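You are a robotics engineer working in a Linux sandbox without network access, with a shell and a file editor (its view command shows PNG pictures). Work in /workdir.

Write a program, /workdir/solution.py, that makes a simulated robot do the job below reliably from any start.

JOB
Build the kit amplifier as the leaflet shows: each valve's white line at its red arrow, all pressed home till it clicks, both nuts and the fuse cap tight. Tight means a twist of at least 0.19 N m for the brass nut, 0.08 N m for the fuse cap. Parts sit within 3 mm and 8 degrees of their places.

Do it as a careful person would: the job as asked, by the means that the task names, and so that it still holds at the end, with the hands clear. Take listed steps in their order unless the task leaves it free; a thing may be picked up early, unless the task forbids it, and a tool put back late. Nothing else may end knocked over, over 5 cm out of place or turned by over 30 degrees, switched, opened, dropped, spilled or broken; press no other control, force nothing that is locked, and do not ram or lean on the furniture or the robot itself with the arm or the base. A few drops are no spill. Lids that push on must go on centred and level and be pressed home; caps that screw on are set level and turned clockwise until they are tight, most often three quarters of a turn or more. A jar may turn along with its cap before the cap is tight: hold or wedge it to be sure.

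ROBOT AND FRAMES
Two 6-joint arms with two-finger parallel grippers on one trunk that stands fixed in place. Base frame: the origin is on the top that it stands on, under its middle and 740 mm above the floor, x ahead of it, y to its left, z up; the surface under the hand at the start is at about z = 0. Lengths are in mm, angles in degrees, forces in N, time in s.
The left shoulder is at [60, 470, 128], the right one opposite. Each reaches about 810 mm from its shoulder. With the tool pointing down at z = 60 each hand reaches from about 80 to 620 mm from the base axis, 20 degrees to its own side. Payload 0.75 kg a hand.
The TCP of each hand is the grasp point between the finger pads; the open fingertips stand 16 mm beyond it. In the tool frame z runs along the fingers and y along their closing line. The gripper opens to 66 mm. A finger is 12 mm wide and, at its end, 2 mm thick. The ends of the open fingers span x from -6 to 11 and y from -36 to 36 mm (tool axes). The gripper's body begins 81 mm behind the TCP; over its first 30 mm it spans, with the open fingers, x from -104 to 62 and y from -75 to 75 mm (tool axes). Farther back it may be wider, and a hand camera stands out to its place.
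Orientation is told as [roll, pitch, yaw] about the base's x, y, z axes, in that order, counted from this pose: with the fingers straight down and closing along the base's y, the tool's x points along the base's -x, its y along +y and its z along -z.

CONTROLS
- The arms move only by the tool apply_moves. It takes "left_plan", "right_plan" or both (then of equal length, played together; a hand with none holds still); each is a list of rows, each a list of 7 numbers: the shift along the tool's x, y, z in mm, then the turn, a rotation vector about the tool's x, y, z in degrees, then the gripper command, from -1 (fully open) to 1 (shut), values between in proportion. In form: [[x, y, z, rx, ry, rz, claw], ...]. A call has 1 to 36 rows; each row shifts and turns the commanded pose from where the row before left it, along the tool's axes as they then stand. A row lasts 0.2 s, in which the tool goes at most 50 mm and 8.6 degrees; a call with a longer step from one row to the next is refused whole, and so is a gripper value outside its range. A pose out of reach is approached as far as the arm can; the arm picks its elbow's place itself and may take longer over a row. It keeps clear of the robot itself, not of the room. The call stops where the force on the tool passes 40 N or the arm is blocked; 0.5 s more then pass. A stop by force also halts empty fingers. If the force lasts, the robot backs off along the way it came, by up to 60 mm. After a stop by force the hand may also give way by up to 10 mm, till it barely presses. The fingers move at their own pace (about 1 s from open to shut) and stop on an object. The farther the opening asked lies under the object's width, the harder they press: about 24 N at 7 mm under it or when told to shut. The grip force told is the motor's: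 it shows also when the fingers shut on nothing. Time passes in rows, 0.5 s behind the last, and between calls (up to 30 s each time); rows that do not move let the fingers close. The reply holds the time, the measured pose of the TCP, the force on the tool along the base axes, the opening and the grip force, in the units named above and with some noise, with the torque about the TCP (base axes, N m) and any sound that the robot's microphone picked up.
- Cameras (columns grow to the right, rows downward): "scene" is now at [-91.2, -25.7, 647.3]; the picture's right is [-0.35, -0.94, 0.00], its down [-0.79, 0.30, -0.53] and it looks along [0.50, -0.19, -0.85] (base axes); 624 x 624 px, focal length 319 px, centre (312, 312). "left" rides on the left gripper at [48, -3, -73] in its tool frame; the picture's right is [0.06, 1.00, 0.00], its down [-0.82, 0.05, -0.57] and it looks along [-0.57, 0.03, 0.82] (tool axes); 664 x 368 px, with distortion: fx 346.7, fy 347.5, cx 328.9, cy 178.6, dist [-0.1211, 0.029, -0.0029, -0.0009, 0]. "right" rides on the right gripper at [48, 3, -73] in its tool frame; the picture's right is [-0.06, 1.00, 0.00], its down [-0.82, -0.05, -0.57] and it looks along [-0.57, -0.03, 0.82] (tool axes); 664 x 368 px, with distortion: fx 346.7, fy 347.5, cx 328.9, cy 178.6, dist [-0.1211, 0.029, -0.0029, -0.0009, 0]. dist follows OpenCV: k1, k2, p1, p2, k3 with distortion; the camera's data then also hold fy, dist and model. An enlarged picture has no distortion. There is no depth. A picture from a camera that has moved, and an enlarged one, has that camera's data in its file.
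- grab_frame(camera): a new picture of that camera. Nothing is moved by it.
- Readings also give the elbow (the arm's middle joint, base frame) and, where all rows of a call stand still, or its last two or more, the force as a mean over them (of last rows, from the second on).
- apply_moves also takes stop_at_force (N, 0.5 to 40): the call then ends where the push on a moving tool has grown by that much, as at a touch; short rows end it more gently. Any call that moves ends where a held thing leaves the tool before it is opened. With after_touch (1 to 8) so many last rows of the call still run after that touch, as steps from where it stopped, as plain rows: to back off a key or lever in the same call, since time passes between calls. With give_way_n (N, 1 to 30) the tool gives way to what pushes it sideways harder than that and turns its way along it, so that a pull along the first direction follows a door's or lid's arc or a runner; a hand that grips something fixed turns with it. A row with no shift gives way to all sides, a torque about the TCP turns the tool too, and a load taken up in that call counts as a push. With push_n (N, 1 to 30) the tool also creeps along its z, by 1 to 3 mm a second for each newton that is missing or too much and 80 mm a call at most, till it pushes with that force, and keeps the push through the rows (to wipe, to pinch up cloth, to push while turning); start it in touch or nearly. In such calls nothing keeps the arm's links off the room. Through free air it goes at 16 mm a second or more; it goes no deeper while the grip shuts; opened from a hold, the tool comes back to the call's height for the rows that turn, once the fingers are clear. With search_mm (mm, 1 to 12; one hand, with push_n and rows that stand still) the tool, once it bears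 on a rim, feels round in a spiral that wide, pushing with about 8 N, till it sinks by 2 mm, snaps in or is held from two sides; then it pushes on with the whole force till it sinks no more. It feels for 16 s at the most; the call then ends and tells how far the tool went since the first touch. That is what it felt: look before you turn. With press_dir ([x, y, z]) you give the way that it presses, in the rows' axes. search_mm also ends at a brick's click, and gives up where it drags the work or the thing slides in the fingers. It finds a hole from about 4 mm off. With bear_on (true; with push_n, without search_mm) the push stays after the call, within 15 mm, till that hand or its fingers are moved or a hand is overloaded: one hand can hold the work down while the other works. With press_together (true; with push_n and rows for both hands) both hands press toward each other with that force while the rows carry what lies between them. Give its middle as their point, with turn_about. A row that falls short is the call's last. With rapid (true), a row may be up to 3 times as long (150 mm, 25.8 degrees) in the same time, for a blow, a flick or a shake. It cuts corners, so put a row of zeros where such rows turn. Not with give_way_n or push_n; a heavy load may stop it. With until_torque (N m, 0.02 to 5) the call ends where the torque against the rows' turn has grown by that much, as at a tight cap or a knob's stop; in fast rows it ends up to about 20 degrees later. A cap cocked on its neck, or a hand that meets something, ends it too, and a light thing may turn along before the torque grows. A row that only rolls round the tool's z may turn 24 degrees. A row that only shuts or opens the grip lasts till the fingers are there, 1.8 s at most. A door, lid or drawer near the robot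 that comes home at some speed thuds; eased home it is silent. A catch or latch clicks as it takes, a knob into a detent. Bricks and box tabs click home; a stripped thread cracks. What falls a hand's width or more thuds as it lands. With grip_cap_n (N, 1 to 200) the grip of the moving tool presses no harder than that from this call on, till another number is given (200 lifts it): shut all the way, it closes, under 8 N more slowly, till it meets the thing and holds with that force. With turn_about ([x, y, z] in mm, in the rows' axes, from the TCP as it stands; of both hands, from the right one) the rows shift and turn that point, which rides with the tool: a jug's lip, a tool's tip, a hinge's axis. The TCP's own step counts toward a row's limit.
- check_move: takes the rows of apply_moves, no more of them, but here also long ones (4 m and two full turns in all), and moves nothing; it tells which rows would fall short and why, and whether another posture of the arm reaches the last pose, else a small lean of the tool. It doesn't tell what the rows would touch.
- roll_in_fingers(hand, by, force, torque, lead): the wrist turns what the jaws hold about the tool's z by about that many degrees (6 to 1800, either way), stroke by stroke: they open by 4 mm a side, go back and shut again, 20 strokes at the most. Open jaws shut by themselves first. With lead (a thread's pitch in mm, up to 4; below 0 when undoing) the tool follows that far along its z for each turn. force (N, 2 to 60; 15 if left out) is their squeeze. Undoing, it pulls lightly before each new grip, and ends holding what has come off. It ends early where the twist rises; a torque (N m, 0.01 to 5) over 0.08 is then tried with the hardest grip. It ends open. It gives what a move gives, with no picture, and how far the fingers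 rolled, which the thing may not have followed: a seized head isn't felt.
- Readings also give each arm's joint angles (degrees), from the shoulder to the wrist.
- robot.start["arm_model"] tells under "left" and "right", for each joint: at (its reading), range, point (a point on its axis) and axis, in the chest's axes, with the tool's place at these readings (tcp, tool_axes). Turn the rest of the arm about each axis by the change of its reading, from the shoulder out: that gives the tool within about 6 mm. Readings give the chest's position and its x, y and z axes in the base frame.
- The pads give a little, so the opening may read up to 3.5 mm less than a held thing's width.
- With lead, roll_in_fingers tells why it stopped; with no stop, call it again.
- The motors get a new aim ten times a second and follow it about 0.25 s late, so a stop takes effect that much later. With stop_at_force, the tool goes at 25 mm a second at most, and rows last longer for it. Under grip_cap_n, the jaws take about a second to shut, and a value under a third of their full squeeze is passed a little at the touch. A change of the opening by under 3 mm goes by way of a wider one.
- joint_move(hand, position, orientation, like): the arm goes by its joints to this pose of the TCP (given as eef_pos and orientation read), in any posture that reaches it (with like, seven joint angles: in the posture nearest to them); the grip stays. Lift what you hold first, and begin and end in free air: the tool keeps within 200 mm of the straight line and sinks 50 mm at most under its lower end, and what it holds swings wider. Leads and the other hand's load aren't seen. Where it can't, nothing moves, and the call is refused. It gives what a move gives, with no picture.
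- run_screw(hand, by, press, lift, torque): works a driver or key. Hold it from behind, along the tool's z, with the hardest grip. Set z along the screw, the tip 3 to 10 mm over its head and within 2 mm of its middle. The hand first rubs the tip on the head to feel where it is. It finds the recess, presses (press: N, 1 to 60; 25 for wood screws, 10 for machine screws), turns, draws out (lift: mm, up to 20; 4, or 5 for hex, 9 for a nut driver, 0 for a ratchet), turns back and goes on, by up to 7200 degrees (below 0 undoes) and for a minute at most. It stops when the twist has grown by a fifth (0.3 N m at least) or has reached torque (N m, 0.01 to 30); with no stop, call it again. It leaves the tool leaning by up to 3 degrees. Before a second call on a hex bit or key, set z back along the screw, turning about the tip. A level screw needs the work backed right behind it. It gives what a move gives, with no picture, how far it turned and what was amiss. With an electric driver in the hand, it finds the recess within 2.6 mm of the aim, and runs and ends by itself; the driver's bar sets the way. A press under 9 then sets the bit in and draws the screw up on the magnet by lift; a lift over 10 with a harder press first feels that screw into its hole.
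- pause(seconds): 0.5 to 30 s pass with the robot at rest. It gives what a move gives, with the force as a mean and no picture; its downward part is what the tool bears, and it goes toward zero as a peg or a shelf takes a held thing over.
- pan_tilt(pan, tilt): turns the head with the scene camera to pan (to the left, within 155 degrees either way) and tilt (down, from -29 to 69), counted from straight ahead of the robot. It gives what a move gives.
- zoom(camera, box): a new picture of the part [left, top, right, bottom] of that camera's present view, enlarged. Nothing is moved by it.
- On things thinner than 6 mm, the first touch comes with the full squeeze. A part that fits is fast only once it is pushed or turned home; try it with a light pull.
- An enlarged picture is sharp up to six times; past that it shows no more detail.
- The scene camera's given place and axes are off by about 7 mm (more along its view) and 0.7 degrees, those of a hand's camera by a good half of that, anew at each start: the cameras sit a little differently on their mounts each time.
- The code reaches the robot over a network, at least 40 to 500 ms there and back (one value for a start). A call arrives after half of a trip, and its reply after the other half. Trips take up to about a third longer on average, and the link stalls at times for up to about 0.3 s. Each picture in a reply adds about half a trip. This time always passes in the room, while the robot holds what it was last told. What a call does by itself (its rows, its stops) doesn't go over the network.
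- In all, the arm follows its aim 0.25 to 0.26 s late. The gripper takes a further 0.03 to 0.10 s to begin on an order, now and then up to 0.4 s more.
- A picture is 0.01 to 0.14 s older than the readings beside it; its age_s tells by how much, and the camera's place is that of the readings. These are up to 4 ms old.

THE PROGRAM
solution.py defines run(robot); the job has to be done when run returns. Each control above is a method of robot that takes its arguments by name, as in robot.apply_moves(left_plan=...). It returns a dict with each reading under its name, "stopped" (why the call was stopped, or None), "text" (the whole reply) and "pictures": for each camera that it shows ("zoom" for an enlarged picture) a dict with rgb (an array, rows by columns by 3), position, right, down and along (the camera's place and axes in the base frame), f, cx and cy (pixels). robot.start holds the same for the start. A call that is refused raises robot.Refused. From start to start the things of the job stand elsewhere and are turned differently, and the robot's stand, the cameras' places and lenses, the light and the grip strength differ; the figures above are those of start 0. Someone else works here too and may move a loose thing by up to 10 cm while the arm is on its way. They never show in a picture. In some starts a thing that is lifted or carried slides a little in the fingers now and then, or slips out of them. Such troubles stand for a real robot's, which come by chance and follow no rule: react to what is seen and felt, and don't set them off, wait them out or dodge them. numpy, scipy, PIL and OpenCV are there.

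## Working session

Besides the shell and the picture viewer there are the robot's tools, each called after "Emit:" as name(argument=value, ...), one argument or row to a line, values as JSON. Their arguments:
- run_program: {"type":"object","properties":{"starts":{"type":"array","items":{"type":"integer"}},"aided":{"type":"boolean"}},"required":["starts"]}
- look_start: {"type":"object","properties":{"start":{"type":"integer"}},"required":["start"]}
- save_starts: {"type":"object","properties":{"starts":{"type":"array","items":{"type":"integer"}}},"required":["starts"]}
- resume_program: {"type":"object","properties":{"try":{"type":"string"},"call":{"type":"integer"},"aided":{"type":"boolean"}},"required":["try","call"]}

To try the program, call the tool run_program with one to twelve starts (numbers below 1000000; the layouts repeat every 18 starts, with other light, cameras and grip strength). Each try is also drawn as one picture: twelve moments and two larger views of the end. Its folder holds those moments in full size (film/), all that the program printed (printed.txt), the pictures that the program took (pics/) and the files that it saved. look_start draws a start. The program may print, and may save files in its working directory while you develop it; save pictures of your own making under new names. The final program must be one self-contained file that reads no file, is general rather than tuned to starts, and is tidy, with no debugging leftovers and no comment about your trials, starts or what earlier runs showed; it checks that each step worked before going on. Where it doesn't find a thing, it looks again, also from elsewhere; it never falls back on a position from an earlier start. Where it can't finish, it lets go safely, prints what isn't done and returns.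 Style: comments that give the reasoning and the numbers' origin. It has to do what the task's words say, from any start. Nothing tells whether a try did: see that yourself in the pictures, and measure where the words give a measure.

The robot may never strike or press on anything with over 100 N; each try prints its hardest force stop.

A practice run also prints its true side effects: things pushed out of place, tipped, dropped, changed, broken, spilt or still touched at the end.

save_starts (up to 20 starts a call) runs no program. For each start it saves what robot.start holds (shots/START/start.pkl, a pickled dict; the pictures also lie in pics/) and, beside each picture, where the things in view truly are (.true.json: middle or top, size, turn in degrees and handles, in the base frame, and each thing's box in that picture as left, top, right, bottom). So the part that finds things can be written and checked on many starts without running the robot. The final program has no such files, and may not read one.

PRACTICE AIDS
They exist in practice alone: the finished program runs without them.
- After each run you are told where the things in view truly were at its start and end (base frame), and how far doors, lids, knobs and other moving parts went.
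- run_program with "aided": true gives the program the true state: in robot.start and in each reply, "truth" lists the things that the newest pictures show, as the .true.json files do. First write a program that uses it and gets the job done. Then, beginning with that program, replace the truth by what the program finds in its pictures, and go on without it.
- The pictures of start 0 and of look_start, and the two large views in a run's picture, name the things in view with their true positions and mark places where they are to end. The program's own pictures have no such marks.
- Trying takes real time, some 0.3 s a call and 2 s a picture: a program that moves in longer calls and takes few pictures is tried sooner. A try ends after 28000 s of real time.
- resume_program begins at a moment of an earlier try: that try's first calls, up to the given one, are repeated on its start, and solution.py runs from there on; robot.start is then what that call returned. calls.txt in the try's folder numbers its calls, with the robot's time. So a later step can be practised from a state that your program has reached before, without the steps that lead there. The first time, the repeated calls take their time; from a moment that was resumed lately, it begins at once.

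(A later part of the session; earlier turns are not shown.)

```bash
cd /workdir; cat src/40_arm*
```

```text
# ---------------------------------------------------------------------------------------------
# The arms. Links and ranges are those of robot.start["arm_model"]; both arms are counted with
# the right arm's signs, and the joint that has no range is left out.
# ---------------------------------------------------------------------------------------------

UPPER_ARM, UPPER_ARM_BEND = np.hypot(60, 300), np.degrees(np.arctan2(60, 300))
FOREARM, WRIST_TO_TCP, OPENING = 300.0, 199.7, 66.0
TOOL_DOWN = turn(1, 180)
# Kept a few degrees inside the true ranges, and clear of the straight elbow and wrist.
JOINT_LOW = np.array([-165, -95, 24, -150, 12, -170])
JOINT_HIGH = np.array([165, 66, 168, 150, 123, 170])


def links(shoulder, q):
    """Frames at the six joints (the axes are z, y, y, z, y, z) and at the TCP."""
    waist = shift(*shoulder) @ turn(2, q[0])
    upper = waist @ turn(1, q[1])
    elbow = upper @ shift(60, 0, 300) @ turn(1, q[2])
    forearm = elbow @ turn(2, q[3])
    wrist = forearm @ shift(z=FOREARM) @ turn(1, q[4])
    hand = wrist @ turn(2, q[5])
    return waist, upper, elbow, forearm, wrist, hand, hand @ shift(z=WRIST_TO_TCP)


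def joints(shoulder, tools):
    """Joint angles for tool poses, elbow up; NaN where one is too far off."""
    wrist = tools[..., :3, 3] - WRIST_TO_TCP * tools[..., :3, 2] - shoulder
    cosine = (length(wrist) ** 2 - UPPER_ARM ** 2 - FOREARM ** 2) / (2 * UPPER_ARM * FOREARM)
    bend = np.arccos(np.where(abs(cosine) < 1, cosine, np.nan))
    waist = np.arctan2(wrist[..., 1], wrist[..., 0])
    upper = (np.arctan2(length(wrist[..., :2]), wrist[..., 2])
             - np.arctan2(FOREARM * np.sin(bend), UPPER_ARM + FOREARM * np.cos(bend)))
    # The rows of the tool's axes, turned back by the waist and by the forearm's pitch.
    x, y, z = np.moveaxis(tools[..., :3, :3], -2, 0)
    c, s = np.cos(waist)[..., None], np.sin(waist)[..., None]
    x, y = c * x + s * y, c * y - s * x
    c, s = np.cos(upper + bend)[..., None], np.sin(upper + bend)[..., None]
    x, z = c * x - s * z, s * x + c * z
    q = [waist, upper, bend, np.arctan2(y[..., 2], x[..., 2]),
         np.arctan2(np.hypot(x[..., 2], y[..., 2]), z[..., 2]), np.arctan2(z[..., 1], -z[..., 0])]
    return np.degrees(np.stack(q, -1)) + (0, -UPPER_ARM_BEND, UPPER_ARM_BEND, 0, 0, 0)


def slack(q):
    """How far each joint hangs from its command, and how far its friction lets it trail.

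    Both follow the levers of the links' weights; the factors are fitted to steps in free air.
    """
    a = np.radians([q[1] + UPPER_ARM_BEND, q[1] + q[2], q[3], q[4]])
    (upper, fore, roll, pitch), c = np.sin(a), np.cos(a)
    hand = fore * c[3] + c[1] * pitch * c[2]
    sag = (0, 1.1 * upper + 0.6 * fore + 0.1 * hand, 0.55 * fore + 0.1 * hand,
           -0.55 * fore * pitch * roll, 0.35 * (c[1] * pitch + fore * c[3] * c[2]), 0)
    band = 0.25, max(0.48 * (upper + fore + 0.67 * hand) - 0.05, 0.15), 0.45, 0.15, 0.1, 0.22
    return np.array(sag), np.array(band)


class Calibration:
    """A Kalman filter for all that the readings get wrong.

    For each arm: six joint offsets, its camera's seat (a twist) and the give of its three
    pitch joints under their own weight. Then the scene camera's seat and the chassis's pose.
    Every picture of the chassis ties them together.
    """

    ARM = {"left": slice(0, 15), "right": slice(15, 30)}
    SEAT = {"left": slice(6, 12), "right": slice(21, 27), "scene": slice(30, 36)}
    CHASSIS = slice(36, 42)

    def __init__(self):
        arm = [1.5, 1.5, 1.5, 2.5, 2.5, 2.5] + [3] * 3 + [0.4] * 3 + [0.4] * 3
        self.x = np.zeros(42)
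        self.covariance = np.diag(np.array(arm * 2 + [6, 6, 9] + [0.6] * 3 + [1] * 6) ** 2)
        self.anchor = np.eye(4)
        self.arms = {}

    def free_chassis(self, rough):
        """Forgets where the chassis was; it still stands flat on the table."""
        self.anchor = rough
        self.x[self.CHASSIS] = 0
        self.covariance[self.CHASSIS] = self.covariance[:, self.CHASSIS] = 0
        self.covariance[self.CHASSIS, self.CHASSIS] = np.diag(
            np.array([20, 20, 0.5, 0.03, 0.03, 4]) ** 2)

    def loosen_chassis(self):
        """Allows for the chassis having slid by a millimetre or two."""
        self.covariance[self.CHASSIS, self.CHASSIS] += np.diag([1.5, 1.5, 0, 0, 0, 0.5]) ** 2

    def chassis(self, x=None):
        return self.anchor @ twist((self.x if x is None else x)[self.CHASSIS])

    def offsets(self, name, q, x=None):
        """True minus read joint angles. The give follows the lever of the links beyond."""
        own = (self.x if x is None else x)[self.ARM[name]]
        upper, fore, hand = np.sin(np.radians(np.cumsum(q[[1, 2, 4]]) + (UPPER_ARM_BEND, 0, 0)))
        return own[:6] + (0, own[12] * (upper + 0.6 * fore + 0.2 * hand),
                          own[13] * (fore + 0.3 * hand), 0, own[14] * hand, 0)

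    def camera(self, view, x=None):
        x = self.x if x is None else x
        seat = twist(x[self.SEAT[view.camera]])
        if view.camera == "scene":
            return view.stated @ seat
        arm = self.arms[view.camera]
        q = view.joints + self.offsets(arm.name, view.joints, x)
        return links(arm.shoulder, q)[-1] @ arm.mount @ seat

    def apparent(self, view):
        """How the chassis's apparent pose in a view depends on the state, and its covariance."""
        back = inverse(self.chassis()) @ self.camera(view)
        _, slopes = derivative(
            lambda x: untwist(back @ inverse(self.camera(view, x)) @ self.chassis(x)), self.x)
        # What no constant explains, about the camera: 0.25 mm and 0.05 degrees a picture.
        _, loose = derivative(lambda x: untwist(back @ twist(x) @ inverse(back)), np.zeros(6))
        noise = loose @ np.diag(np.array([0.25] * 3 + [0.05] * 3) ** 2) @ loose.T
        return slopes, noise, slopes @ self.covariance @ slopes.T + noise

    def learn(self, view, fit, slopes, noise):
        """Takes in a fit that was made with the expectation from apparent() as its prior."""
        expected = slopes @ self.covariance @ slopes.T + noise
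        gain = self.covariance @ slopes.T @ np.linalg.inv(expected)
        seen, before = inverse(view.pose) @ fit.pose, self.x
        for _ in range(3):
            miss = untwist(inverse(self.chassis()) @ self.camera(view) @ seen)
            self.x = before + gain @ (miss + slopes @ (self.x - before))
        self.covariance = self.covariance - gain @ (expected - fit.covariance) @ gain.T
        if view.camera != "scene":
            # Load and posture change the offsets a little, so the filter never quite freezes.
            first = self.ARM[view.camera].start
            self.covariance[range(first, first + 6), range(first, first + 6)] += 0.02 ** 2
        view.pose = self.chassis() @ inverse(seen)


def hand_pieces(width):
    """The gripper's convex pieces: two fingers, their two carriages and the body. Each is a pair
    of rectangles (x, x, y, y, z) in the tool frame."""
    tips, roots, carriages = ([(x0, x1, s * (width / 2 + y0), s * (width / 2 + y1), z) for s in (-1, 1)]
                              for x0, x1, y0, y1, z in
                              ((-6, 7, 0, 2.5, 16.5), (-27, 31, 2, 21, -45), (-23, 23, 3, 24, -75)))
    body = [(-26, 26, -76, 76, -75, -102), (26, 60, -13, 13, -68, -110),
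            (-112, 30, -28, 28, -97, -140), (-36, 36, -36, 36, -140, -235)]
    return np.array([*zip(tips, roots), *zip(roots, carriages),
                     *[(box[:5], box[:4] + box[5:]) for box in body]], float)


def corners(piece):
    return piece[:, [[0, 2, 4], [0, 3, 4], [1, 3, 4], [1, 2, 4]]].reshape(-1, 3)


def surface(pieces, step):
    """Points all over some pieces of the gripper, no farther apart than the step."""
    points = []
    for a, b in pieces:
        for share in np.linspace(0, 1, int(abs(b[4] - a[4]) / step) + 2):
            x0, x1, y0, y1, z = a + share * (b - a)
            x, y = np.meshgrid(np.linspace(x0, x1, int(abs(x1 - x0) / step) + 2),
                               np.linspace(y0, y1, int(abs(y1 - y0) / step) + 2))
            outer = (x == x0) | (x == x1) | (y == y0) | (y == y1) | (share == 0)
            points.append(np.stack([x, y, 0 * x + z], -1)[outer])
    return np.vstack(points)


def finger_points(width):
    pieces = hand_pieces(width)
    return np.vstack([surface(pieces[:2], 8), surface(pieces[2:4], 16)])


BODY_POINTS = surface(hand_pieces(0)[4:], 20)


class Arm:
    """One arm, moved by true poses of its TCP."""

    def __init__(self, robot, name, calibration):
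        self.robot, self.name, self.calibration = robot, name, calibration
        calibration.arms[name] = self
        model = robot.start["arm_model"][name]
        self.shoulder = np.add(robot.start["chest position"], model["point"][1])
        self.signs = np.array([model["axis"][0][2], 1, 1] * 2)[[0, 1, 2, 3, 4, 3]]
        # All that was heard, and where the hand was when a latch gave way.
        self.sounds, self.pops = [], []
        # Tool poses that the robot has turned down, or to which no way was found.
        self.barred = []
        self.read(robot.start)
        self.mount = inverse(self.stated) @ stated_pose(robot.start["pictures"][name])
        self.command = self.stated
        self.synced = False
        self.extra, self.doubt = np.zeros((6, 2)), np.tile(np.diag([0.3, 0.1]) ** 2, (6, 1, 1))
        self.claw = -1.0
        # The part in the fingers, and its pose in the tool frame.
        self.load = self.hold = None

    def read(self, reply):
        self.reply = reply
        axes = Rotation.from_euler("xyz", reply[self.name + "_orientation"], degrees=True)
        self.stated = frame(axes.as_matrix(), reply[self.name + "_eef_pos"]) @ TOOL_DOWN
        self.q = self.joints_at(self.stated)
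        self.width = reply[self.name + "_width"]
        self.sounds += [reply["heard"]] if "heard" in reply else []
        self.pops += [self.stated[:3, 3]] * (reply.get("heard") == "pop")
        return reply

    def joints_at(self, stated):
        """The joint readings are rounded to 0.1 degree, the pose is finer: use that if it can."""
        told = np.delete(self.reply[self.name + "_joint angles"], 2) * self.signs
        q = joints(self.shoulder, stated)
        return told + wrap(q - told) if q[2] > 20 else told

    def pose_at(self, q):
        return links(self.shoulder, q + self.calibration.offsets(self.name, q))[-1]

    @property
    def pose(self):
        return self.pose_at(self.q)

    def solve(self, pose):
        """Joint readings that give a true pose; None out of reach."""
        q = joints(self.shoulder, pose)
        q = q - self.calibration.offsets(self.name, q - self.calibration.offsets(self.name, q))
        return q if (q > JOINT_LOW).all() and (q < JOINT_HIGH).all() else None

    def elbow_y(self, q):
        """How far to the right the arm sticks out: by its elbow (48 mm thick), or leaning back by
        the corner of its upper arm (35 mm)."""
        waist, upper = np.sin(np.radians(q[..., 0])), np.radians(q[..., 1])
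        return self.shoulder[1] + np.minimum(
            UPPER_ARM * np.sin(upper + np.radians(UPPER_ARM_BEND)) * waist - 48,
            300 * np.sin(upper) * waist - 35)

    def base_gaps(self, tools, openings):
        """How far tool poses are from the robot's guard round this arm's base. To within 8 mm, it
        keeps the fingers' tips and roots and the box on the hand so far from four points in it."""
        base = [self.shoulder * (1, 1, 0) + (x, y, 54) for x in (-18, 29) for y in (-19, 19)]
        hand = np.array([(2, 0, 12, 1), (2, 0, 12, 1), (1, -9, -44, 1), (1, 9, -44, 1), (-76, 0, -117, 1)])
        hand = hand + openings[..., None, None] / 2 * np.outer((-1, 1, -1, 1, 0), (0, 1, 0, 0))
        placed = (hand @ np.swapaxes(tools, -1, -2))[..., :3]
        return (length(placed[..., None, :] - base).min(-1) - (90, 90, 109, 109, 92)).min(-1)

    def reach(self, pose):
        q = self.solve(pose)
        if q is None:
            raise Trouble("out of reach")
        return q

    def play(self, commands):
        """Plays commanded joint angles, a row for each, split up where a row would be too long."""
        rows = []
        for q in commands:
            goal = links(self.shoulder, q)[-1]
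            whole = untwist(inverse(self.command) @ goal)
            only_rolls = abs(whole[:5]).max() < 0.02
            count = int(max(length(whole[:3]) / 48, length(whole[3:]) / (23.9 if only_rolls else 8.4))) + 1
            for left in range(count, 0, -1):
                step = untwist(inverse(self.command) @ goal) / left
                step[:5] *= not only_rolls
                self.command = self.command @ twist(step)
                rows.append([*map(float, step), float(self.claw)])
        for first in range(0, len(rows), 36):
            reply = self.send(rows[first:first + 36])
            if reply["stopped"]:
                break
        return reply

    def send(self, rows, **options):
        reply = self.read(self.robot.apply_moves(**{self.name + "_plan": rows}, **options))
        if reply["stopped"] or "out of reach" in reply["text"] or "push_n" in options:
            # After a stop or a guided move the robot's command is only roughly known.
            self.command, self.synced = self.stated, False
        return reply

    def sync(self):
        """joint_move takes an absolute pose, which makes the command known again. For free air."""
        if self.synced:
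            return
        goal = links(self.shoulder, self.resting(self.q))[-1]
        turns = Rotation.from_matrix((goal @ TOOL_DOWN)[:3, :3]).as_euler("xyz", degrees=True)
        try:
            self.read(self.robot.joint_move(
                hand=self.name, position=goal[:3, 3].tolist(), orientation=turns.tolist(),
                like=self.reply[self.name + "_joint angles"]))
            self.command, self.synced = goal, True
        except self.robot.Refused:
            pass

    def resting(self, q):
        """The command under which the joints stay at q."""
        return q - slack(q)[0] - self.extra[:, 0]

    def leading(self, path):
        """Commands for a run of joint angles, each just far enough ahead to make its joint slide."""
        ways = np.tanh(np.diff([self.q, *path], axis=0) / 0.06)
        return [self.resting(q) + (slack(q)[1] - self.extra[:, 1]) * way for q, way in zip(path, ways)]

    def permits(self, *poses):
        """Whether the robot would go through some poses; it keeps well off its own body."""
        path = [*map(self.solve, poses)]
        if any(q is None for q in path):
            return False
        self.sync()
        commands = self.leading([*np.linspace(self.q, path[0], 8)[1:], *path[1:]])
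        goals = [self.command] + [links(self.shoulder, q)[-1] for q in commands]
        rows = [[*map(float, untwist(inverse(a) @ b)), self.claw] for a, b in zip(goals, goals[1:])]
        return "short" not in self.robot.check_move(**{self.name + "_plan": rows})["text"]

    def follow(self, path, touching=False):
        """Runs along joint angles. The lead is taken back at the end, or the joints would creep on."""
        steps, commands = np.diff([self.q, *path], axis=0), self.leading(path)
        reply = self.play(commands + [commands[-1], self.resting(path[-1])])
        if reply["stopped"] and not touching:
            raise Trouble(reply["stopped"])
        if self.synced and not touching:
            self.learn(self.q - path[-1], np.tanh(steps[-1] / 0.06), abs(steps).sum())

    def wind(self, command):
        """Turns the hand clockwise to a command; returns the torque against that, in N m."""
        reply = self.play([command])
        if reply["stopped"]:
            raise Trouble(reply["stopped"])
        return -self.pose[:3, 2] @ reply[self.name + "_moment"]

    def learn(self, miss, way, travelled):
        """A Kalman filter for each joint: how much more it hangs and how much less it trails than
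        slack() says. A joint lands within about 0.12 degree; its sag drifts as the arm travels."""
        self.doubt[:, 0, 0] += min(0.001 * travelled, 0.05)
        self.doubt[:, 1, 1] += 0.0005
        slopes = np.stack([np.ones(6), way], 1) * (abs(way) > 0.8)[:, None]
        both = (self.doubt @ slopes[..., None])[..., 0]
        gain = both / ((both * slopes).sum(1) + 0.12 ** 2)[:, None]
        self.extra = np.clip(self.extra + gain * miss[:, None], (-3, -0.4), (3, 0.2))
        self.doubt -= gain[:, :, None] * both[:, None]

    def settle(self, goal, within, point=(0, 0, 0), way=EZ):
        """Nudges the joints till a point of the tool frame is so near to where the goal puts it.

        Errors along the way it will go on count less. The wrist joints jump by 0.3 degree when they
        break free, so they are left alone once the tool points right to 0.8 degree, and each try
        asks for less.
        """
        for nudges in range(8):
            miss = put(goal, point) - put(self.pose, point)
            askew = length(untwist(inverse(goal) @ self.pose)[3:]) > 0.8
            near = length(miss - 0.7 * (miss @ way) * way) < within + 0.12 * nudges
            if nudges == 7 or near and not askew:
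                return
            if askew:
                self.follow([self.reach(goal)])
            else:
                _, slopes = derivative(
                    lambda q: put(self.pose_at(np.r_[q, self.q[3:]]), point), self.q[:3])
                self.follow([self.q + np.r_[np.linalg.solve(slopes, miss), 0, 0, 0]])

    def dip(self, goal, point, above, below, within=0.5):
        """Lets a point of the tool frame down through where a goal puts it, from so far above to so
        far below, by the shoulder alone. Returns how far above that place it ends.

        Joints that move together get out of step by their friction, which throws the point a
        millimetre aside. One joint keeps to its arc, and drags nothing if it is held up.
        """
        q, target = self.reach(goal), put(goal, point)
        down = np.degrees(1 / length((target - self.shoulder)[:2])) * np.eye(6)[1]
        start = self.pose_at(q - above * down)
        self.line(start, 4, touching=True)
        self.settle(start, within, point, unit(put(start, point) - target))
        drop = put(self.pose, point)[2] - target[2] + below
        self.follow(np.linspace(self.q, self.q + drop * down, int(abs(drop) / 1.6) + 2)[1:], touching=True)
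        return put(self.pose, point)[2] - target[2]

    @property
    def give(self):
        """How far beyond a contact the tool is asked to go to press with 6 N. The shoulder yields
        a radian to 150 N m, so the arm is four times as stiff at half the reach."""
        return 6 * length((self.pose[:3, 3] - self.shoulder)[:2]) ** 2 / 150e3

    def nudge_down(self, depth):
        """Asks the shoulder alone for so many mm more, and half a degree for its friction; but for
        no more than it takes to press lightly."""
        reach = length((self.pose[:3, 3] - self.shoulder)[:2])
        down = min(np.degrees(depth / reach) + 0.5, np.degrees(self.give / reach)) * np.eye(6)[1]
        self.follow([self.q + share * down for share in (0.6, 0.8, 1)], touching=True)

    def undip(self, height):
        """Lifts the tool by the shoulder alone."""
        up = -np.degrees(height / length((self.pose[:3, 3] - self.shoulder)[:2])) * np.eye(6)[1]
        self.follow(np.linspace(self.q, self.q + up, int(height / 4) + 2)[1:], touching=True)

    def sweep(self, *stops):
        """Joint angles from here through the stops, one set for each row, slower at the end."""
        path, q = [], self.q
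        for stop in stops:
            marks = [self.pose_at(q + (stop - q) * k / 4) for k in range(5)]
            steps = np.array([untwist(inverse(a) @ b) for a, b in zip(marks, marks[1:])])
            count = int(4 * max(length(steps[:, :3]).max() / 40, length(steps[:, 3:]).max() / 7.5)) + 1
            path += [q + (stop - q) * (k + 1) / count for k in range(count)]
            q = stop
        before = path[-2] if len(path) > 1 else self.q
        return np.array(path[:-1] + [before + 0.7 * (q - before), q])

    def line(self, goal, step, touching=False):
        """Goes straight to a pose, by at most so many mm a row."""
        if not touching:
            self.sync()
        start = self.pose
        whole = untwist(inverse(start) @ goal)
        count = int(max(length(whole[:3]) / step, length(whole[3:]) / 6)) + 1
        self.follow([self.reach(between(start, goal, (k + 1) / count)) for k in range(count)], touching)

    def rise(self, height):
        """Lifts the command straight up from wherever a push has left it."""
        rows = int(height / 4) + 1
        self.command = lifted(self.command, height)
        return self.send([[*map(float, height / rows * self.stated[2, :3]), 0.0, 0.0, 0.0, self.claw]] * rows)

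    def still(self, count):
        return [[0.0] * 6 + [self.claw]] * count

    def press(self, force, rows=6, **options):
        """Pushes straight down, however the tool leans."""
        return self.send(self.still(rows), push_n=force, press_dir=(-self.pose[2, :3]).tolist(), **options)

    def set_opening(self, width):
        """The fingers follow during the next rows."""
        self.claw = float(np.clip(1 - 2 * width / OPENING, -1, 1))

    def jaws(self, width):
        self.set_opening(width)
        self.send(self.still(1))
```

```bash
cd /workdir; cat src/60_bench*
```

```text
# ---------------------------------------------------------------------------------------------
# The bench: what is known to be where, and how to find out
# ---------------------------------------------------------------------------------------------

# The table within reach of the arms: x from, x to, y from, y to.
TABLE = (-60, 640, -680, 500)
AZIMUTHS = np.arange(0, 360, 10)
SPINS = np.array([turn(2, azimuth) for azimuth in AZIMUTHS])


def pointing_down(at, yaw=0.0, pitch=0.0):
    return shift(*at) @ turn(2, yaw) @ turn(1, pitch) @ TOOL_DOWN


def robot_solids():
    """The flange of the head's pole, and each arm's plate, base and the box behind it."""
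    solids = [Solid(np.eye(4), 35, 52)]
    for y in (-470, 470):
        solids += [Solid(shift(60, y), 12, 99), Solid(shift(60, y), 100, 72),
                   Solid(shift(-70, y), 65, half=(65, 60))]
    return solids


class Bench:
    """The robot and its map of the table."""

    def __init__(self, robot):
        self.robot, self.calibration = robot, Calibration()
        self.arms = [Arm(robot, name, self.calibration) for name in ("left", "right")]
        self.loose, self.mounted, self.lookalikes = [], [], []
        self.racks, self.leaflets = [], []
        # For each kind of part that a hand has lost, where that happened.
        self.lost = {}
        # The kinds that a close look didn't find, each with the place that was looked at.
        self.missed = []
        # Till the wall on the right is seen, it is taken to stand close by the arm's base.
        self.wall = -600.0
        # After troubles, plans get chance costs of up to this much, so that they are not repeated.
        self.whim, self.chance = 0.0, np.random.default_rng(0)
        self.overview = self.mosaic = self.clutter = None

    @property
    def chassis(self):
        return self.calibration.chassis()

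    def supports(self):
        return ([shape.solid(pose) for shape, pose in self.racks]
                + [LEAFLET.solid(pose) for pose in self.leaflets]
                + [Solid(self.chassis, PLATE + 1, half=(162, 97))] + robot_solids())

    def level(self, point):
        """The height of what a part there lies on: the chassis or the table."""
        return PLATE * (abs(put(inverse(self.chassis), point)[:2]) < (150, 95)).all()

    def parts(self, but=None):
        for part in self.mounted:
            part.pose = self.chassis @ part.seat
        return [part for part in self.loose + self.mounted + self.lookalikes if part is not but]

    def solids(self, but=None):
        """All that hides things."""
        return (self.supports() + [Solid(self.chassis @ shift(*FUSE_HOLDER), 68, 6.5)]
                + [part.solid for part in self.parts(but)])

    def obstacles(self, but=None):
        """All that a hand must keep off. The robot itself gives its pole a wide berth."""
        fittings = ([(at, PLATE + height, radius) for at, radius, height, _, _ in SOCKETS]
                    + [(at, 108, 3) for at in STUDS] + [(at, 63.5, 3) for at in SHAFTS] + [(LAMP, 61, 4.6)])
        return (self.solids(but) + [Solid(self.chassis @ shift(*at), *size) for at, *size in fittings]
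                + [Solid(np.eye(4), 700, 26), Solid(np.eye(4), 40, 60),
                   Solid(shift(300, self.wall - 50), 900, half=(700, 50))])

    # Looking

    def look(self, camera, points=None, margin=12):
        """A picture with the hands masked; enlarged about some points, if those are given."""
        if points is None:
            view = self.view(self.robot.grab_frame(camera=camera)["pictures"][camera], camera)
        else:
            whole = self.overview
            if camera != "scene":
                whole = View(self.robot.start["pictures"][camera], camera)
                whole.joints = self.calibration.arms[camera].q
            whole.pose = self.calibration.camera(whole)
            pixels, scale = whole.project(points), whole.scale(points.mean(0))
            half = np.maximum(np.ptp(pixels, axis=0) / 2 + margin * scale, 32 * scale)
            half = whole.size * np.clip((half / whole.size).max(), 1 / 12, 1 / 2)
            middle = np.clip((pixels.min(0) + pixels.max(0)) / 2, half, whole.size - half)
            view = self.view(self.zoom(camera, *middle - half, *middle + half), camera)
        return view

    def glance(self, arm):
        """A hand's picture to seek parts in. The fingers' edges may lie 10 pixels off their mask."""
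        view = self.look(arm.name)
        view.covered = cv2.dilate(view.covered, np.ones((25, 25)))
        return view

    def zoom(self, camera, *box):
        return self.robot.zoom(camera=camera, box=[*map(float, box)])["pictures"]["zoom"]

    def view(self, picture, camera):
        view = View(picture, camera)
        for arm in self.arms:
            if camera == arm.name:
                view.joints = arm.joints_at(view.stated @ inverse(arm.mount))
            if camera in ("scene", arm.name):
                for piece in hand_pieces(arm.width)[:None if camera == "scene" else 4]:
                    view.cover(put(arm.pose, corners(piece)))
        view.pose = self.calibration.camera(view)
        return view

    def fit_chassis(self, view, wide=False, learn=True, hiding=()):
        """Fits the chassis to a view; if that holds, the calibration learns from it."""
        def outline(view, pose):
            rows = chassis_outline(put(inverse(pose), view.eye))
            return unhidden(np.column_stack([put(pose, rows[:, :3]), rows]), view.eye, hiding)[:, 3:]

        hiding = [*hiding, *(part.solid for part in self.parts() if part in self.mounted)]
        slopes, noise, expected = self.calibration.apparent(view)
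        if not learn:
            expected = expected + np.diag([1.5, 1.5, 0.5, 0.1, 0.1, 0.3]) ** 2
        starts = [self.chassis]
        if wide:
            # Before calibration a hand's camera is off by up to 10 degrees and 30 mm. So poses are
            # drawn from what is expected, and each is swung about the camera to where it fits best.
            edges, drawn = EdgeMap(view, 2, 1.0), []
            rows = outline(view, self.chassis)[::2]
            for x in [np.zeros(6), *self.chance.multivariate_normal(np.zeros(6), 1.5 * expected, 150)]:
                pose = self.chassis @ twist(x)
                for reach in (110, 4):
                    score, offset = edges.best(moved(pose, rows), reach)
                    swing = np.r_[0, 0, 0, np.degrees(offset[::-1] / view.focal * (-1, 1)), 0]
                    pose = view.pose @ twist(swing) @ inverse(view.pose) @ pose
                drawn.append((score, pose))
            starts += [pose for _, pose in sorted(drawn, key=lambda entry: -entry[0])[:7]]
        reaches = (8, 6, 5, 4, 3, 2, 2)[0 if wide else 1:]
        fit = max((Fit([view], outline, self.chassis, expected, reaches, start) for start in starts),
                  key=lambda fit: fit.hits)
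        # True fits have 70 to 90 % of their samples on edges, false ones under 50 %.
        fit.sound = fit.support > 0.6 and fit.hits > 25
        if learn and fit.sound:
            self.calibration.learn(view, fit, slopes, noise)
        return fit

    def find_chassis(self):
        self.overview = self.look("scene")
        for rough in [self.chassis] * bool(self.racks) + chassis_candidates(self.overview):
            self.calibration.free_chassis(rough)
            plate = put(rough, rectangle(-150, 150, -95, 95, PLATE, 30)[:, :3])
            if self.fit_chassis(self.look("scene", plate, 25), wide=True).sound:
                return
        raise Trouble("the chassis is not to be seen")

    def calibrate(self):
        """Each hand looks at the chassis from five sides, high above all that stands about; from
        more if some of those show it poorly."""
        for arm in self.arms:
            higher = lifted(arm.pose, max(230 - arm.pose[2, 3], 0))
            stops = [q for q in map(arm.solve, (higher, self.home(arm))) if q is not None]
            arm.sync()
            arm.follow(arm.sweep(*stops))
        self.robot.pan_tilt(pan=0, tilt=60)
        self.find_chassis()
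        sides = [(0, 0, 220, 90), (60, 0, 190, 70), (0, -25, 190, 110), (-60, 0, 190, 70), (0, 15, 200, 70),
                 (30, -12, 240, 110), (-30, -12, 240, 110), (0, 0, 260, 120), (0, -12, 180, 80)]
        for arm in self.arms:
            middle, good = self.chassis[:3, 3], 0
            for tried, (aside, pitch, height, back) in enumerate(sides):
                yaw = heading(middle - arm.shoulder) + aside
                way = (middle - put(turn(2, yaw), back * EX) - arm.shoulder) * (1, 1, 0)
                at = arm.shoulder * (1, 1, 0) + unit(way) * min(length(way), 470) + height * EZ
                q = arm.solve(pointing_down(at, yaw, pitch))
                if q is not None and (tried < 5 or good < 4):
                    arm.sync()
                    arm.follow(arm.sweep(q))
                    good += self.fit_chassis(self.look(arm.name), wide=good < 3).sound
            arm.follow(arm.sweep(arm.reach(self.home(arm))))
            if good < 3:
                raise Trouble(f"the {arm.name} hand's camera does not make out the chassis")

    def survey(self):
        """Maps the table from eight enlarged pictures of the scene camera, joined into one."""
        for arm in self.arms:
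            self.park(arm)
        self.find_chassis()
        side = int(0.48 * self.overview.focal[0])
        tiles = [[self.zoom("scene", x, y, x + side, y + side) for x in 312 + side * np.arange(-2, 2)]
                 for y in (322 - side, 322)]
        joined = np.vstack([np.hstack([tile["rgb"] for tile in row]) for row in tiles])
        self.mosaic = self.view({**tiles[0][0], "rgb": joined}, "scene")
        self.overview.pose = self.mosaic.pose
        if not self.racks:
            self.map_furniture()
        self.map_parts()

    def map_furniture(self):
        self.wall = min(self.wall, table_end(self.overview) + 4)
        for _ in range(2):
            pose = find_furniture([self.overview, self.mosaic], LEAFLET, range(-24, 25, 2),
                                  (380, 710, -500, 930), self.supports()[:-7])
            self.leaflets += [pose] * (pose is not None)
        for rack in RACKS:
            pose = find_furniture([self.mosaic], rack, range(-6, 7, 2), TABLE, self.supports()[:-7])
            self.racks += [(rack, pose)] * (pose is not None)

    def map_parts(self):
        """Forgets the parts that are no longer where they were, and finds all that are missing."""
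        def gone(part):
            hiding = in_the_way(self.solids(part), view, part.kind, part.pose)
            shown = unhidden(put(part.pose, part.kind.points), view.eye, hiding)
            return (view.shows(view.project(shown)).sum() > 0.5 * len(part.kind.points)
                    and recognised(view, part.kind, part.pose, STANDING, hiding, 2).score < 0.35)

        view = self.mosaic
        for parts in (self.lookalikes, self.loose):
            for part in [*filter(gone, parts)]:
                parts.remove(part)
                if parts is self.loose:
                    self.lost[part.kind] = part.centre
        wanted, plate = self.missing(), Solid(self.chassis, PLATE, half=(150, 95))
        found = self.adopt([view], wanted, TABLE)
        # What was lost may as well lie on the chassis: then the better sighting counts.
        found += self.adopt([view], {kind: 1 for kind in wanted if kind in self.lost},
                            np.c_[plate.low, plate.high][:2].ravel(), PLATE)
        for kind, count in wanted.items():
            for part in sorted((part for part in found if part.kind is kind), key=lambda part: part.score)[:-count]:
                self.loose.remove(part)
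        # Edges that no known thing explains may be those of something low, like another kit's parts.
        plain = view.without(self.solids())
        plain.covered = cv2.dilate(plain.covered, np.ones((9, 9)))
        edges = np.clip((view.slopes - 3) / 6, 0, 1) * (plain.covered == 0)
        self.clutter = cv2.GaussianBlur(edges.astype(np.float32), (0, 0), 3 * view.scale(300 * EX))

    def missing(self):
        have = [part.kind for part in self.loose + self.mounted]
        return {kind: kind.count - have.count(kind) for kind in KINDS if have.count(kind) < kind.count}

    def adopt(self, views, wanted, zone, level=0.0):
        found = find_parts(views, wanted, zone, self.supports(), self.racks, self.parts(), level)
        self.loose += found
        self.wall = min([self.wall] + [part.centre[1] - 75 for part in found])
        return found

    def cluttered(self, points):
        """How much unexplained detail the scene camera saw at some points, from 0 to 1."""
        return self.mosaic.sample(self.mosaic.project(points), self.clutter)[..., 0]

    def in_sight(self, view, points):
        """Which points a view shows."""
        shown = view.shows(view.project(points))
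        for solid in self.solids():
            shown &= ~solid.hides(points, view.eye)
        return shown

    def search(self, kind):
        """Looks for a part with the hands' cameras: first where the scene camera can't see, and
        near where it was lost. Failing that, what was turned down before gets another look."""
        x, y = np.meshgrid(np.arange(*TABLE[:2], 20), np.arange(*TABLE[2:], 20))
        spots = np.stack([x.ravel(), y.ravel(), 0.0 * x.ravel() + 14], 1)
        if kind in self.lost:
            spots[Solid(self.chassis, PLATE, half=(150, 95)).gap(spots) < 0, 2] += PLATE
        far = np.min([length(spots - arm.shoulder) for arm in self.arms], 0)
        free = np.min([solid.gap(spots) for solid in self.supports()], 0) > 12
        costs = (3 * length(spots - self.lost[kind]) if kind in self.lost else far)
        order = np.argsort(costs + 600 * self.in_sight(self.mosaic, spots))
        spots = spots[order][(free & (far < 660))[order]]
        while len(spots):
            level = spots[:, 2] == spots[0, 2]
            near = level & (length(spots - spots[0]) < 70)
            middle = spots[near].mean(0)
            view = self.look_from_above(middle)
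            if view is not None:
                zone = np.repeat(middle[:2], 2) + (-130, 130, -130, 130)
                if self.adopt([view], {kind: 1}, zone, middle[2] - 14):
                    return
                near = level & (length(spots - middle) < 110) & self.in_sight(view, spots)
            near[0] = True
            spots = spots[~near]
        doubted = [part for part in self.lookalikes if part.kind is kind]
        if not doubted:
            raise Trouble(f"no {kind.name} is to be found")
        self.lookalikes.remove(doubted[0])
        self.loose.append(doubted[0])

    def look_from_above(self, point):
        """A hand's picture of a point from 230 mm away; None if no hand has a clear view."""
        arm = min(self.arms, key=lambda arm: length(arm.shoulder - point))
        # The camera looks between the fingers at this point of the tool frame.
        aim = put(arm.mount, 230 * unit(np.array([0, -0.2, 1])))
        tilts = np.array([turn(1, tilt) for tilt in (0, 20, -20, 40)])
        tools = (shift(*point) @ SPINS[::3, None, None] @ tilts[:, None] @ SPINS[::3] @ TOOL_DOWN
                 @ shift(*-aim)).reshape(-1, 4, 4)
        eyes = (tools @ arm.mount)[:, :3, 3]
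        costs = self.strain(arm, tools) + 8 * (1 - unit(eyes - point)[:, 2])
        hand = np.vstack([BODY_POINTS, finger_points(OPENING)])
        for k in np.argsort(costs)[:min(np.isfinite(costs).sum(), 100)]:
            if (len(unhidden(point[None], eyes[k], self.supports()))
                    and clearances(self.obstacles(), tools[k:k + 1], hand) > 15):
                self.take_turn(arm)
                arm.set_opening(OPENING)
                with contextlib.suppress(Trouble):
                    self.travel(arm, tools[k])
                    return self.glance(arm)
        return None

    # Moving about

    def strain(self, arm, tools):
        """What a posture costs: nothing with all joints well within their ranges, infinity beyond.

        The elbow has the widest margin, since the joints jitter when the arm is nearly straight.
        """
        q = joints(arm.shoulder, tools) - self.calibration.offsets(arm.name, np.zeros(6))
        low, high = q - JOINT_LOW, JOINT_HIGH - q
        cramped = np.maximum(1 - np.minimum(low / (20, 20, 45, 30, 20, 20), high / 15), 0)
        cost = cramped ** 2 @ (4, 4, 7, 4, 4, 2) + (q[..., 3] / 60) ** 2
        possible = (np.minimum(low, high) > 3).all(-1) & (arm.elbow_y(q) > self.wall + 6)
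        return np.where(possible, cost, np.inf)

    @staticmethod
    def home(arm):
        """Where a hand waits: out of the other's way and of the scene camera's view of the table."""
        return pointing_down((300, arm.shoulder[1], 280))

    def park(self, arm):
        if length(arm.pose[:3, 3] - self.home(arm)[:3, 3]) > 60:
            self.travel(arm, self.home(arm))

    def take_turn(self, arm):
        for other in self.arms:
            if other is not arm:
                self.park(other)

    def travel(self, arm, goal):
        """Takes a hand, and what it holds, through free air to a pose."""
        width = arm.width if arm.load else max(arm.width, (1 - arm.claw) * OPENING / 2)
        points = [BODY_POINTS, finger_points(width)]
        if arm.load:
            points.append(put(arm.hold, arm.load.kind.points))
        arm.sync()
        stops = route(arm, goal, self.obstacles(arm.load), np.vstack(points), self.wall)
        arm.follow(arm.sweep(*stops))
```

```bash
cd /workdir; cat src/38_finding*; cat tmp/ed.py
```

```text
# ---------------------------------------------------------------------------------------------
# Finding things in a picture
# ---------------------------------------------------------------------------------------------

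def seen_outline(shape, solids=()):
    """A shape's outline as Fit asks for it, less what the solids hide."""
    def outline(view, pose):
        rows = shape.outline(put(inverse(pose), view.eye))
        shown = unhidden(np.column_stack([put(pose, rows[:, :3]), rows]), view.eye, solids)
        return shown[:, 3:]
    return outline


def table_spots(view, zone, spacing, height=0.0):
    """Points of a grid over a zone (x, x, y, y) whose surroundings the view shows."""
    x, y = np.meshgrid(*[np.arange(low + spacing / 2, high + spacing / 2, spacing)
                         for low, high in (zone[:2], zone[2:])])
    spots = np.stack([x.ravel(), y.ravel(), 0 * x.ravel() + height], 1)
    around = spots[:, None] + arc(0, 0, 0, 0.4 * spacing, 6)[:, :3]
    return spots[view.shows(view.project(around)).any(1)]


def matches(edges, shape, attitudes, zone, spacing, least):
    """Poses of a shape that score at least so much, the best first.

    An attitude is a pose but for its place on the table. Perspective changes the outline little
    within a cell of the grid, so there it is only slid about.
    """
    view, found = edges.view, []
    cells = table_spots(view, zone, spacing, put(attitudes[0], shape.middle)[2])
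    cells = [cell for cell in cells if edges.busy(cell, 0.6 * spacing + shape.middle[2])]
    for attitude in attitudes:
        middle = put(attitude, shape.middle)
        for cell in cells:
            spot = np.array([*cell[:2], middle[2]])
            pose = shift(*(spot - middle)) @ attitude
            outline = shape.outline(put(inverse(pose), view.eye))
            score, offset = edges.best(moved(pose, outline[::len(outline) // 150 + 1]), 0.62 * spacing * view.scale(spot))
            if score > least:
                there = view.on_level(view.project(spot) + offset, middle[2])
                found.append((score, shift(*(there - spot)) @ pose))
    return [pose for _, pose in sorted(found, key=lambda entry: -entry[0])]


def distinct(poses, shape, count, apart, turned=180):
    """The first so many poses, less each that is much like one before it."""
    kept, middles, axes = [], np.zeros((0, 3)), np.zeros((0, 3))
    for pose in poses:
        middle = put(pose, shape.middle)
        alike = (length(middles - middle) < apart) & (axes @ pose[:3, 2] >= np.cos(np.radians(turned)))
        if len(kept) < count and not alike.any():
            kept.append(pose)
            middles, axes = np.vstack([middles, middle]), np.vstack([axes, pose[:3, 2]])
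    return kept


def likeness(views, shape, pose, solids=()):
    """How well the views show a shape at a pose: 0.5 to 0.9 if it is there, else under 0.45.

    That is its edges' mean score, less up to 0.4 for wrong colours. A glimpse counts less. Of two
    faces of one colour the better counts, since the other may gleam or be seen through.
    """
    scores, penalty = [], 0.0
    for view in views:
        scores.append(agreement(view, moved(pose, seen_outline(shape, solids)(view, pose))))
        misses = {}
        for points, colour in shape.painted(put(inverse(pose), view.eye)):
            pixels = view.project(unhidden(put(pose, points), view.eye, solids))
            pixels = pixels[view.shows(pixels)]
            if len(pixels) > 3:
                red, green, blue = np.log(view.sample(pixels, view.rgb) + 6.0).T
                tints = np.stack([red - green, blue - green, (red + green + blue) / 3], 1)
                low, high = np.transpose(colour)
                # An end face that stands on its edge gets a third of the light.
                low[2] -= (1 - abs(pose[2, 2])) * (np.ptp(points[:, 2]) == 0)
                off = abs(tints - np.clip(tints, low, high)) @ (1.5, 1.5, 0.4)
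                grain = max(np.median(view.sample(pixels, view.slopes)) - 3, 0) / 15 * (colour in PLAIN)
                misses[colour] = min(misses.get(colour, np.inf), np.percentile(off, 40) + grain)
        penalty += sum(misses.values())
    scores = np.concatenate(scores)
    whole = len(shape.outline(put(inverse(pose), views[0].eye)))
    return scores.sum() / max(len(scores), 0.4 * whole, 25) - min(penalty, 0.4)


def find_furniture(views, shape, yaws, zone, others):
    """The pose of a large thing that stands flat, not where the others do; None if there is none."""
    def best(guesses):
        poses = [Fit(views, seen_outline(shape), guess, (8, 8, 0.01, 0.01, 0.01, 5), (8, 5, 3, 2)).pose
                 for guess in guesses]
        return max(((likeness(views, shape, pose), pose) for pose in poses), key=lambda entry: entry[0])

    edges = EdgeMap(views[0].without(others), max(3 * views[0].scale(300 * EX), 1.5))
    spacing = 100 - 0.5 * shape.middle[2]  # A tall thing's outline changes sooner with its place.
    guesses = matches(edges, shape, [turn(2, yaw) for yaw in yaws], zone, spacing, 0.03)[:20]
    if guesses:
        # Lines that run side by side can hold a fit in the wrong place, so it is shaken once.
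        pose = best(guesses)[1]
        score, pose = best([pose @ shift(x) @ turn(2, yaw) for x in (-6, 0, 6) for yaw in (-3, 0, 3)])
        if score > 0.55:
            return pose
    return None


def table_end(view):
    """The y at which the table's wood ends on the right, or goes out of sight. The wood has
    log(red / blue) over 0.4, walls under 0.15."""
    x, y = np.meshgrid(np.arange(250, 660, 10), np.arange(-560, -900, -3))
    pixels = view.project(np.stack([x, y, 0 * x], -1))
    red, _, blue = np.log(view.sample(pixels, view.rgb) + 6.0).T
    wooden = ((red - blue > 0.27).T & view.shows(pixels)).sum(1) > 5
    return min(y[wooden, 0], default=0)


def rested(kind, pose, eye, supports):
    """One picture tells distance poorly: slides a pose along the line of sight till it lies as
    low as it can without sinking into anything. The supports' sides may be 4 mm off."""
    sight, fars = unit(put(pose, kind.middle) - eye), np.arange(-30, 30, 0.5)
    poses = np.array([shift(*(far * sight)) @ pose for far in fars])
    sunk = np.maximum(-np.max([clearances(supports, shift(*aside) @ poses, kind.points)
                               for aside in arc(0, 0, 0, 4, 6)[:, :3]], 0), 0)
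    return poses[(poses[:, 2, 3] + 0.25 * abs(fars) + 3 * sunk + 100 * (sunk > 5)).argmin()]


def on_head(kind, pose):
    return pose @ shift(z=kind.height) @ turn(1, 180)


def tipped(kind):
    """Attitudes of a part that has fallen: flat, propped on something, or on its head."""
    attitudes = [turn(2, yaw) @ turn(1, tilt) for tilt in ((90, 65) if kind.height > 50 else (90,))
                 for yaw in np.arange(0, 360, 10 if kind.height > 30 else 20)]
    attitudes += [turn(1, 180)] * (kind in FLAT_TOPPED)
    return [lifted(pose, -put(pose, kind.points)[:, 2].min()) for pose in attitudes]


class Part:
    """A part, where it is, and whether its line or pointer is known to follow that pose."""

    def __init__(self, kind, pose, score=0.0):
        self.kind, self.pose, self.score = kind, pose, score
        self.marked = self.strained = self.clicked = False
        self.place, self.seat, self.turned = None, None, 0.0
        # How often it has been laid flat to get at it, and taken out again to sit straighter.
        self.laid_out = self.reseats = 0

    @property
    def centre(self):
        return put(self.pose, self.kind.middle)

    @property
    def solid(self):
        return self.kind.solid(self.pose)

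    @property
    def upright(self):
        return lean(self.pose) < 12

    @property
    def propped(self):
        return 12 < abs(lean(self.pose) - 90) < 78

    @property
    def doubtful(self):
        """Other things look like a small squat part, but from afar they score under 0.65."""
        return self.kind.height <= 30 and self.upright and self.score < 0.65

    def overlaps(self, other):
        return any(b.solid.gap(put(a.pose, a.kind.points * (0.5, 0.5, 1)))[12:-12].min() < -1
                   for a, b in ((self, other), (other, self)))


# How far a rough match may be off, along and about the part's own axes.
STANDING, FALLEN = (4, 4, 0.01, 0.01, 0.01, 0.01), (6, 6, 6, 8, 8, 0.01)


def in_the_way(solids, view, kind, pose):
    """The solids that may hide some of a part."""
    middle = put(pose, kind.middle)
    return [solid for solid in solids if solid.gap([middle])[0] > 0
            and (solid.low < np.maximum(middle + kind.height, view.eye)).all()
            and (solid.high > np.minimum(middle - kind.height, view.eye)).all()]


def sighting(views, kind, pose, spread, solids):
    """A part fitted to the views from a rough pose, and scored."""
    hiding = in_the_way(solids, views[0], kind, pose)
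    reaches = max(views[0].scale(pose[:3, 3]) / 1.7, 1) * np.array([4, 3, 2, 2])
    pose = Fit(views, seen_outline(kind, hiding), pose, spread, reaches).pose
    return Part(kind, pose, likeness(views, kind, pose, hiding))


def recognised(view, kind, pose, spread, solids, reach):
    """A part that should be within reach mm of a pose, fitted from there and from the best match.
    A rack's hole can match better than the part does: so if the fit is poor, a wide reach is
    searched once more, a ninth at a time."""
    def matched(x, y, reach):
        middle = put(shift(x, y) @ pose, kind.middle)
        offset = edges.best(moved(shift(x, y) @ pose, outline), reach * scale)[1]
        return shift(*view.on_level(view.project(middle) + offset, middle[2]) - middle + (x, y, 0)) @ pose

    def best(guesses):
        return max((sighting([view], kind, guess, spread, solids) for guess in guesses),
                   key=lambda part: part.score)

    scale = view.scale(put(pose, kind.middle))
    outline = seen_outline(kind, in_the_way(solids, view, kind, pose))(view, pose)
    if not len(outline):
        return best([pose])
    edges = EdgeMap(view, 0.8 * scale)
    part = best([pose, matched(0, 0, reach)])
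    if part.score < 0.45 and reach > 10:
        asides = np.array([-2, 0, 2]) * reach / 3
        part = max(part, best(matched(x, y, reach / 3) for x in asides for y in asides),
                   key=lambda part: part.score)
    return part


def regripped(view, kind, pose, pads, slides, spread, solids):
    """Fits of a held part that has slid down, or tipped about the pads' x or y, each with what it
    has to score more than an unmoved fit to be believed."""
    scale, tall, hold = view.scale(put(pose, kind.middle)), kind.height > 40, inverse(pads) @ pose
    edges, guesses = EdgeMap(view, 0.8 * scale), []
    for slide, swing, roll in itertools.product(slides, range(-12, 13, 3 if tall else 12),
                                                (-4, 0, 4) if tall else (0,)):
        guess = lifted(pads, -slide) @ turn(1, swing) @ turn(0, roll) @ hold
        outline, middle = moved(guess, kind.outline(put(inverse(guess), view.eye))), put(guess, kind.middle)
        outline = outline[view.shows(view.project(outline[:, :3]))]
        if len(outline) > 10:
            score, offset = edges.best(outline, 2 * scale)
            aside = view.on_level(view.project(middle) + offset, middle[2]) - middle
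            doubt = 0.08 + 0.004 * (abs(slide) + abs(swing) + abs(roll))
            guesses.append((score - doubt, doubt, shift(*aside) @ guess))
    return [(sighting([view], kind, guess, spread, solids), doubt)
            for _, doubt, guess in sorted(guesses, key=lambda entry: -entry[0])[:8]]


def perched(view, kind, seat, solids):
    """The best fit of a part that has caught on a rim a little above its seat, and leans there."""
    guesses = [lifted(seat, height) @ turn(2, way) @ turn(1, tilt)
               for height in (0, 6) for way in range(0, 360, 45) for tilt in (12, 24)]
    return max((recognised(view, kind, guess, (0.3, 0.3, 0.15, 0.8, 0.8, 0.01), solids, 5) for guess in guesses),
               key=lambda part: part.score)


def shaken(views, part, solids):
    """The best fit round about a fallen part's: its many like edges can hold a fit awry."""
    kind = part.kind
    for _ in range(2):
        about = part.pose @ shift(*kind.middle)
        shakes = np.vstack([np.diag([0, 0, 4, 6, 8, 0])[2:5] * sign for sign in (-1, 1)])
        part = max([part] + [sighting(views, kind, about @ twist(x) @ shift(*-kind.middle), FALLEN,
                                      solids) for x in shakes], key=lambda part: part.score)
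    return part


def stands_out(view, pose):
    """Whether a lying fuse's white body is lighter than what is on both sides of it, as the long
    edges of the racks are not."""
    aside = unit(np.cross(pose[:3, 2], view.eye - pose[:3, 3]))
    body = put(pose, np.outer(range(9, 24, 2), EZ))
    tones = [np.median(view.sample(view.project(body + k * aside)).min(-1)) for k in (-6.5, 0, 6.5)]
    return tones[1] > max(tones[::2]) + 15


def find_parts(views, wanted, zone, supports, racks, known, level=0.0):
    """The parts that views show in a zone at a level, no more of a kind than wanted says.

    supports are the solids of the furniture, racks the racks with their poses, and known the
    parts that are accounted for. What stands clearly is taken first; the kinds that are still
    missing then are sought in every attitude, among the edges that nothing explains.
    """
    def standing(kind):
        poses = matches(edges, kind, [shift(z=level)], zone, spacing, 0.12)
        holes = [pose @ shift(0, y, z) for rack, pose in racks
                 for y, _, z, kinds in rack.holes if kind in kinds]
        parts = [sighting(views, kind, pose, STANDING, solids())
                 for pose in distinct(poses, kind, 10, 3)]
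        return [part for part in parts if clearances(supports, [part.pose], kind.points) > -6] + [
            sighting(views, kind, pose, STANDING, solids()) for pose in holes
            if zone[0] < pose[0, 3] < zone[1] and zone[2] < pose[1, 3] < zone[3]]

    def fallen(kind):
        poses = matches(edges, kind, [lifted(pose, level) for pose in tipped(kind)], zone,
                        2 * spacing, 0.05)
        poses = sorted(poses, key=lambda pose: kind is FUSE and not stands_out(view, pose))
        parts = [sighting(views, kind, pose, FALLEN, solids()) for pose in distinct(poses, kind, 50, 6, 8)]
        for part in sorted(parts, key=lambda part: -part.score + doubt(part))[:5]:
            part = shaken(views, part, solids())
            if len(views) == 1:
                part.pose = rested(kind, part.pose, view.eye, supports)
            if clearances(supports, [part.pose], kind.points) > -4:
                yield part

    def doubt(part):
        """Squat parts seldom fall over, and their few edges fit in many places: the small ones'
        in any hole of a rack or socket, so these have to lie flat and on nothing else."""
        if part.kind is FUSE:
            return 0.1 if stands_out(view, part.pose) else 0.42
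        if part.kind.height > 30:
            return 0.25 * (part.kind.height < 50)
        return 0.3 + 0.2 * (part.propped or put(part.pose, part.kind.points)[:, 2].min() > level + 4)

    def merit(part):
        """A part that neither stands nor lies needs something to lean on. Any small ring looks like
        a standing fuse, which is likely only in a rack's hole (4 mm up), and any black knob looks
        much like the fuse cap."""
        kind, unpropped = part.kind, False
        if part.propped:
            middle = put(part.pose, kind.points[abs(kind.points[:, 2] / kind.height - 0.6) < 0.3])
            unpropped = min(solid.gap(middle).min() for solid in solids()) > 4
        if part.upright:
            return part.score - 0.15 * (kind is FUSE and part.pose[2, 3] < level + 2) - 0.09 * (kind is FUSE_CAP)
        return part.score - doubt(part) - 0.15 * unpropped

    def take(parts, least):
        for part in sorted(parts, key=merit, reverse=True):
            kind = part.kind
            if (merit(part) > least and kind in missing()
                    and not any(part.overlaps(other) for other in known + found)):
                # Edges that a part just taken explains or hides no longer count for this one.
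                hiding = in_the_way(solids(), view, kind, part.pose)
                part.score = min(part.score, likeness(views, kind, part.pose, hiding) + 0.1)
                if merit(part) > least:
                    found.append(part)

    def missing():
        return [kind for kind in wanted if sum(part.kind is kind for part in found) < wanted[kind]]

    def solids():
        return supports + [part.solid for part in known + found]

    view, found = views[0], []
    ground = view.on_level(view.centre, level)
    scale, spacing = view.scale(ground), min(length(ground - view.eye) / 14, 45)
    view = view.without([solid for solid in supports if solid.high[2] > level + 20])
    edges = EdgeMap(view, 1.1 * scale)
    take([part for kind in missing() for part in standing(kind)], 0.6)
    if missing():
        edges = EdgeMap(view.without([part.solid for part in known + found]), 1.5 * scale)
        take([part for kind in missing() for part in standing(kind)], 0.52)
        take([part for kind in missing() for part in (*standing(kind), *fallen(kind))], 0.42)
    return found


# A valve's white line runs up its base: the base's radius, and the heights between which to look.
BASES = {RECTIFIER: (16.2, 13, 26), POWER_VALVE: (16.2, 13, 26), SMALL_VALVE: (10.5, 8, 11.3)}
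DEGREES = np.arange(360)


def ridges(view, rings, width):
    """For each degree round some rings, how much lighter it is than both its sides."""
    tone = np.median(view.sample(view.project(rings)).min(-1), 0)
    tone = np.mean([np.roll(tone, k) for k in range(-int(width / 4), int(width / 4) + 1)], 0)
    sides = np.roll(tone, int(width)), np.roll(tone, -int(width))
    return tone - np.maximum(*sides), tone - np.minimum(*sides)


def peak(values, near, span):
    """The middle of the hump of some values by degree that lies within a span of a degree."""
    around = near + np.arange(-span, span + 1)
    values = np.nan_to_num(values[around % 360])
    weights = np.maximum(values - 0.4 * values.max(), 0) + 1e-9
    return weights @ around / weights.sum()


def line_contrast(view, kind, pose):
    """How clearly a white line of 2.2 mm shows at each degree round a valve; NaN where unseen."""
    radius, low, high = BASES[kind]
    rings = np.array([moved(pose, arc(0, 0, z, radius, 360, -0.5, 359.5))[:, :3]
                      for z in np.linspace(low, high, 5)])
    facing = heading(put(inverse(pose), view.eye))
    seen = (abs(wrap(DEGREES - facing)) < 58) & view.shows(view.project(rings)).all(0)
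    return np.where(seen, ridges(view, rings, np.degrees(2.2 / radius))[0], np.nan)


def pointer_turn(view, pose):
    """How far a knob's black pointer lies from the +y of its pose; None if it doesn't show."""
    rings = np.array([moved(pose, arc(0, 0, KNOB.height, r, 360, -0.5, 359.5))[:, :3]
                      for r in np.linspace(6, 10, 5)])
    darkness = -ridges(view, rings, 18)[1]
    return wrap(peak(darkness, darkness.argmax(), 15) - 90) if darkness.max() > 25 else None


def agreed_line(contrasts):
    """The degree at which all views that have it in sight show a line (None if there is none),
    and whether two of them do. The line's contrast is 40 and more, the grain's under 10."""
    nearby = np.fmax.reduce([np.roll(contrasts, k, 1) for k in range(-4, 5)]) + 0 * contrasts
    least = np.nan_to_num(np.fmin.reduce(nearby))
    best = least.argmax()
    if least[best] < 14:
        return None, False
    seeing = contrasts[np.isfinite(contrasts[:, best])]
    return np.mean([peak(view, best, 14) for view in seeing]), len(seeing) > 1
def sub(p,a,b):
    s=open(p).read(); assert s.count(a)==1,(p,a,s.count(a)); open(p,'w').write(s.replace(a,b))
def span(p,a,b,new):
    s=open(p).read(); i=s.index(a); j=s.index(b,i) if b else len(s); open(p,'w').write(s[:i]+new+s[j:])
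G,ED,CH,P,FU,FI,A,R,B,PL,H,J=['/workdir/src/%s.py'%n for n in '10_geometry 20_edges 30_chassis 35_parts 37_furniture 38_finding 40_arm 50_room 60_bench 70_plan 75_handling 80_job'.split()]
```

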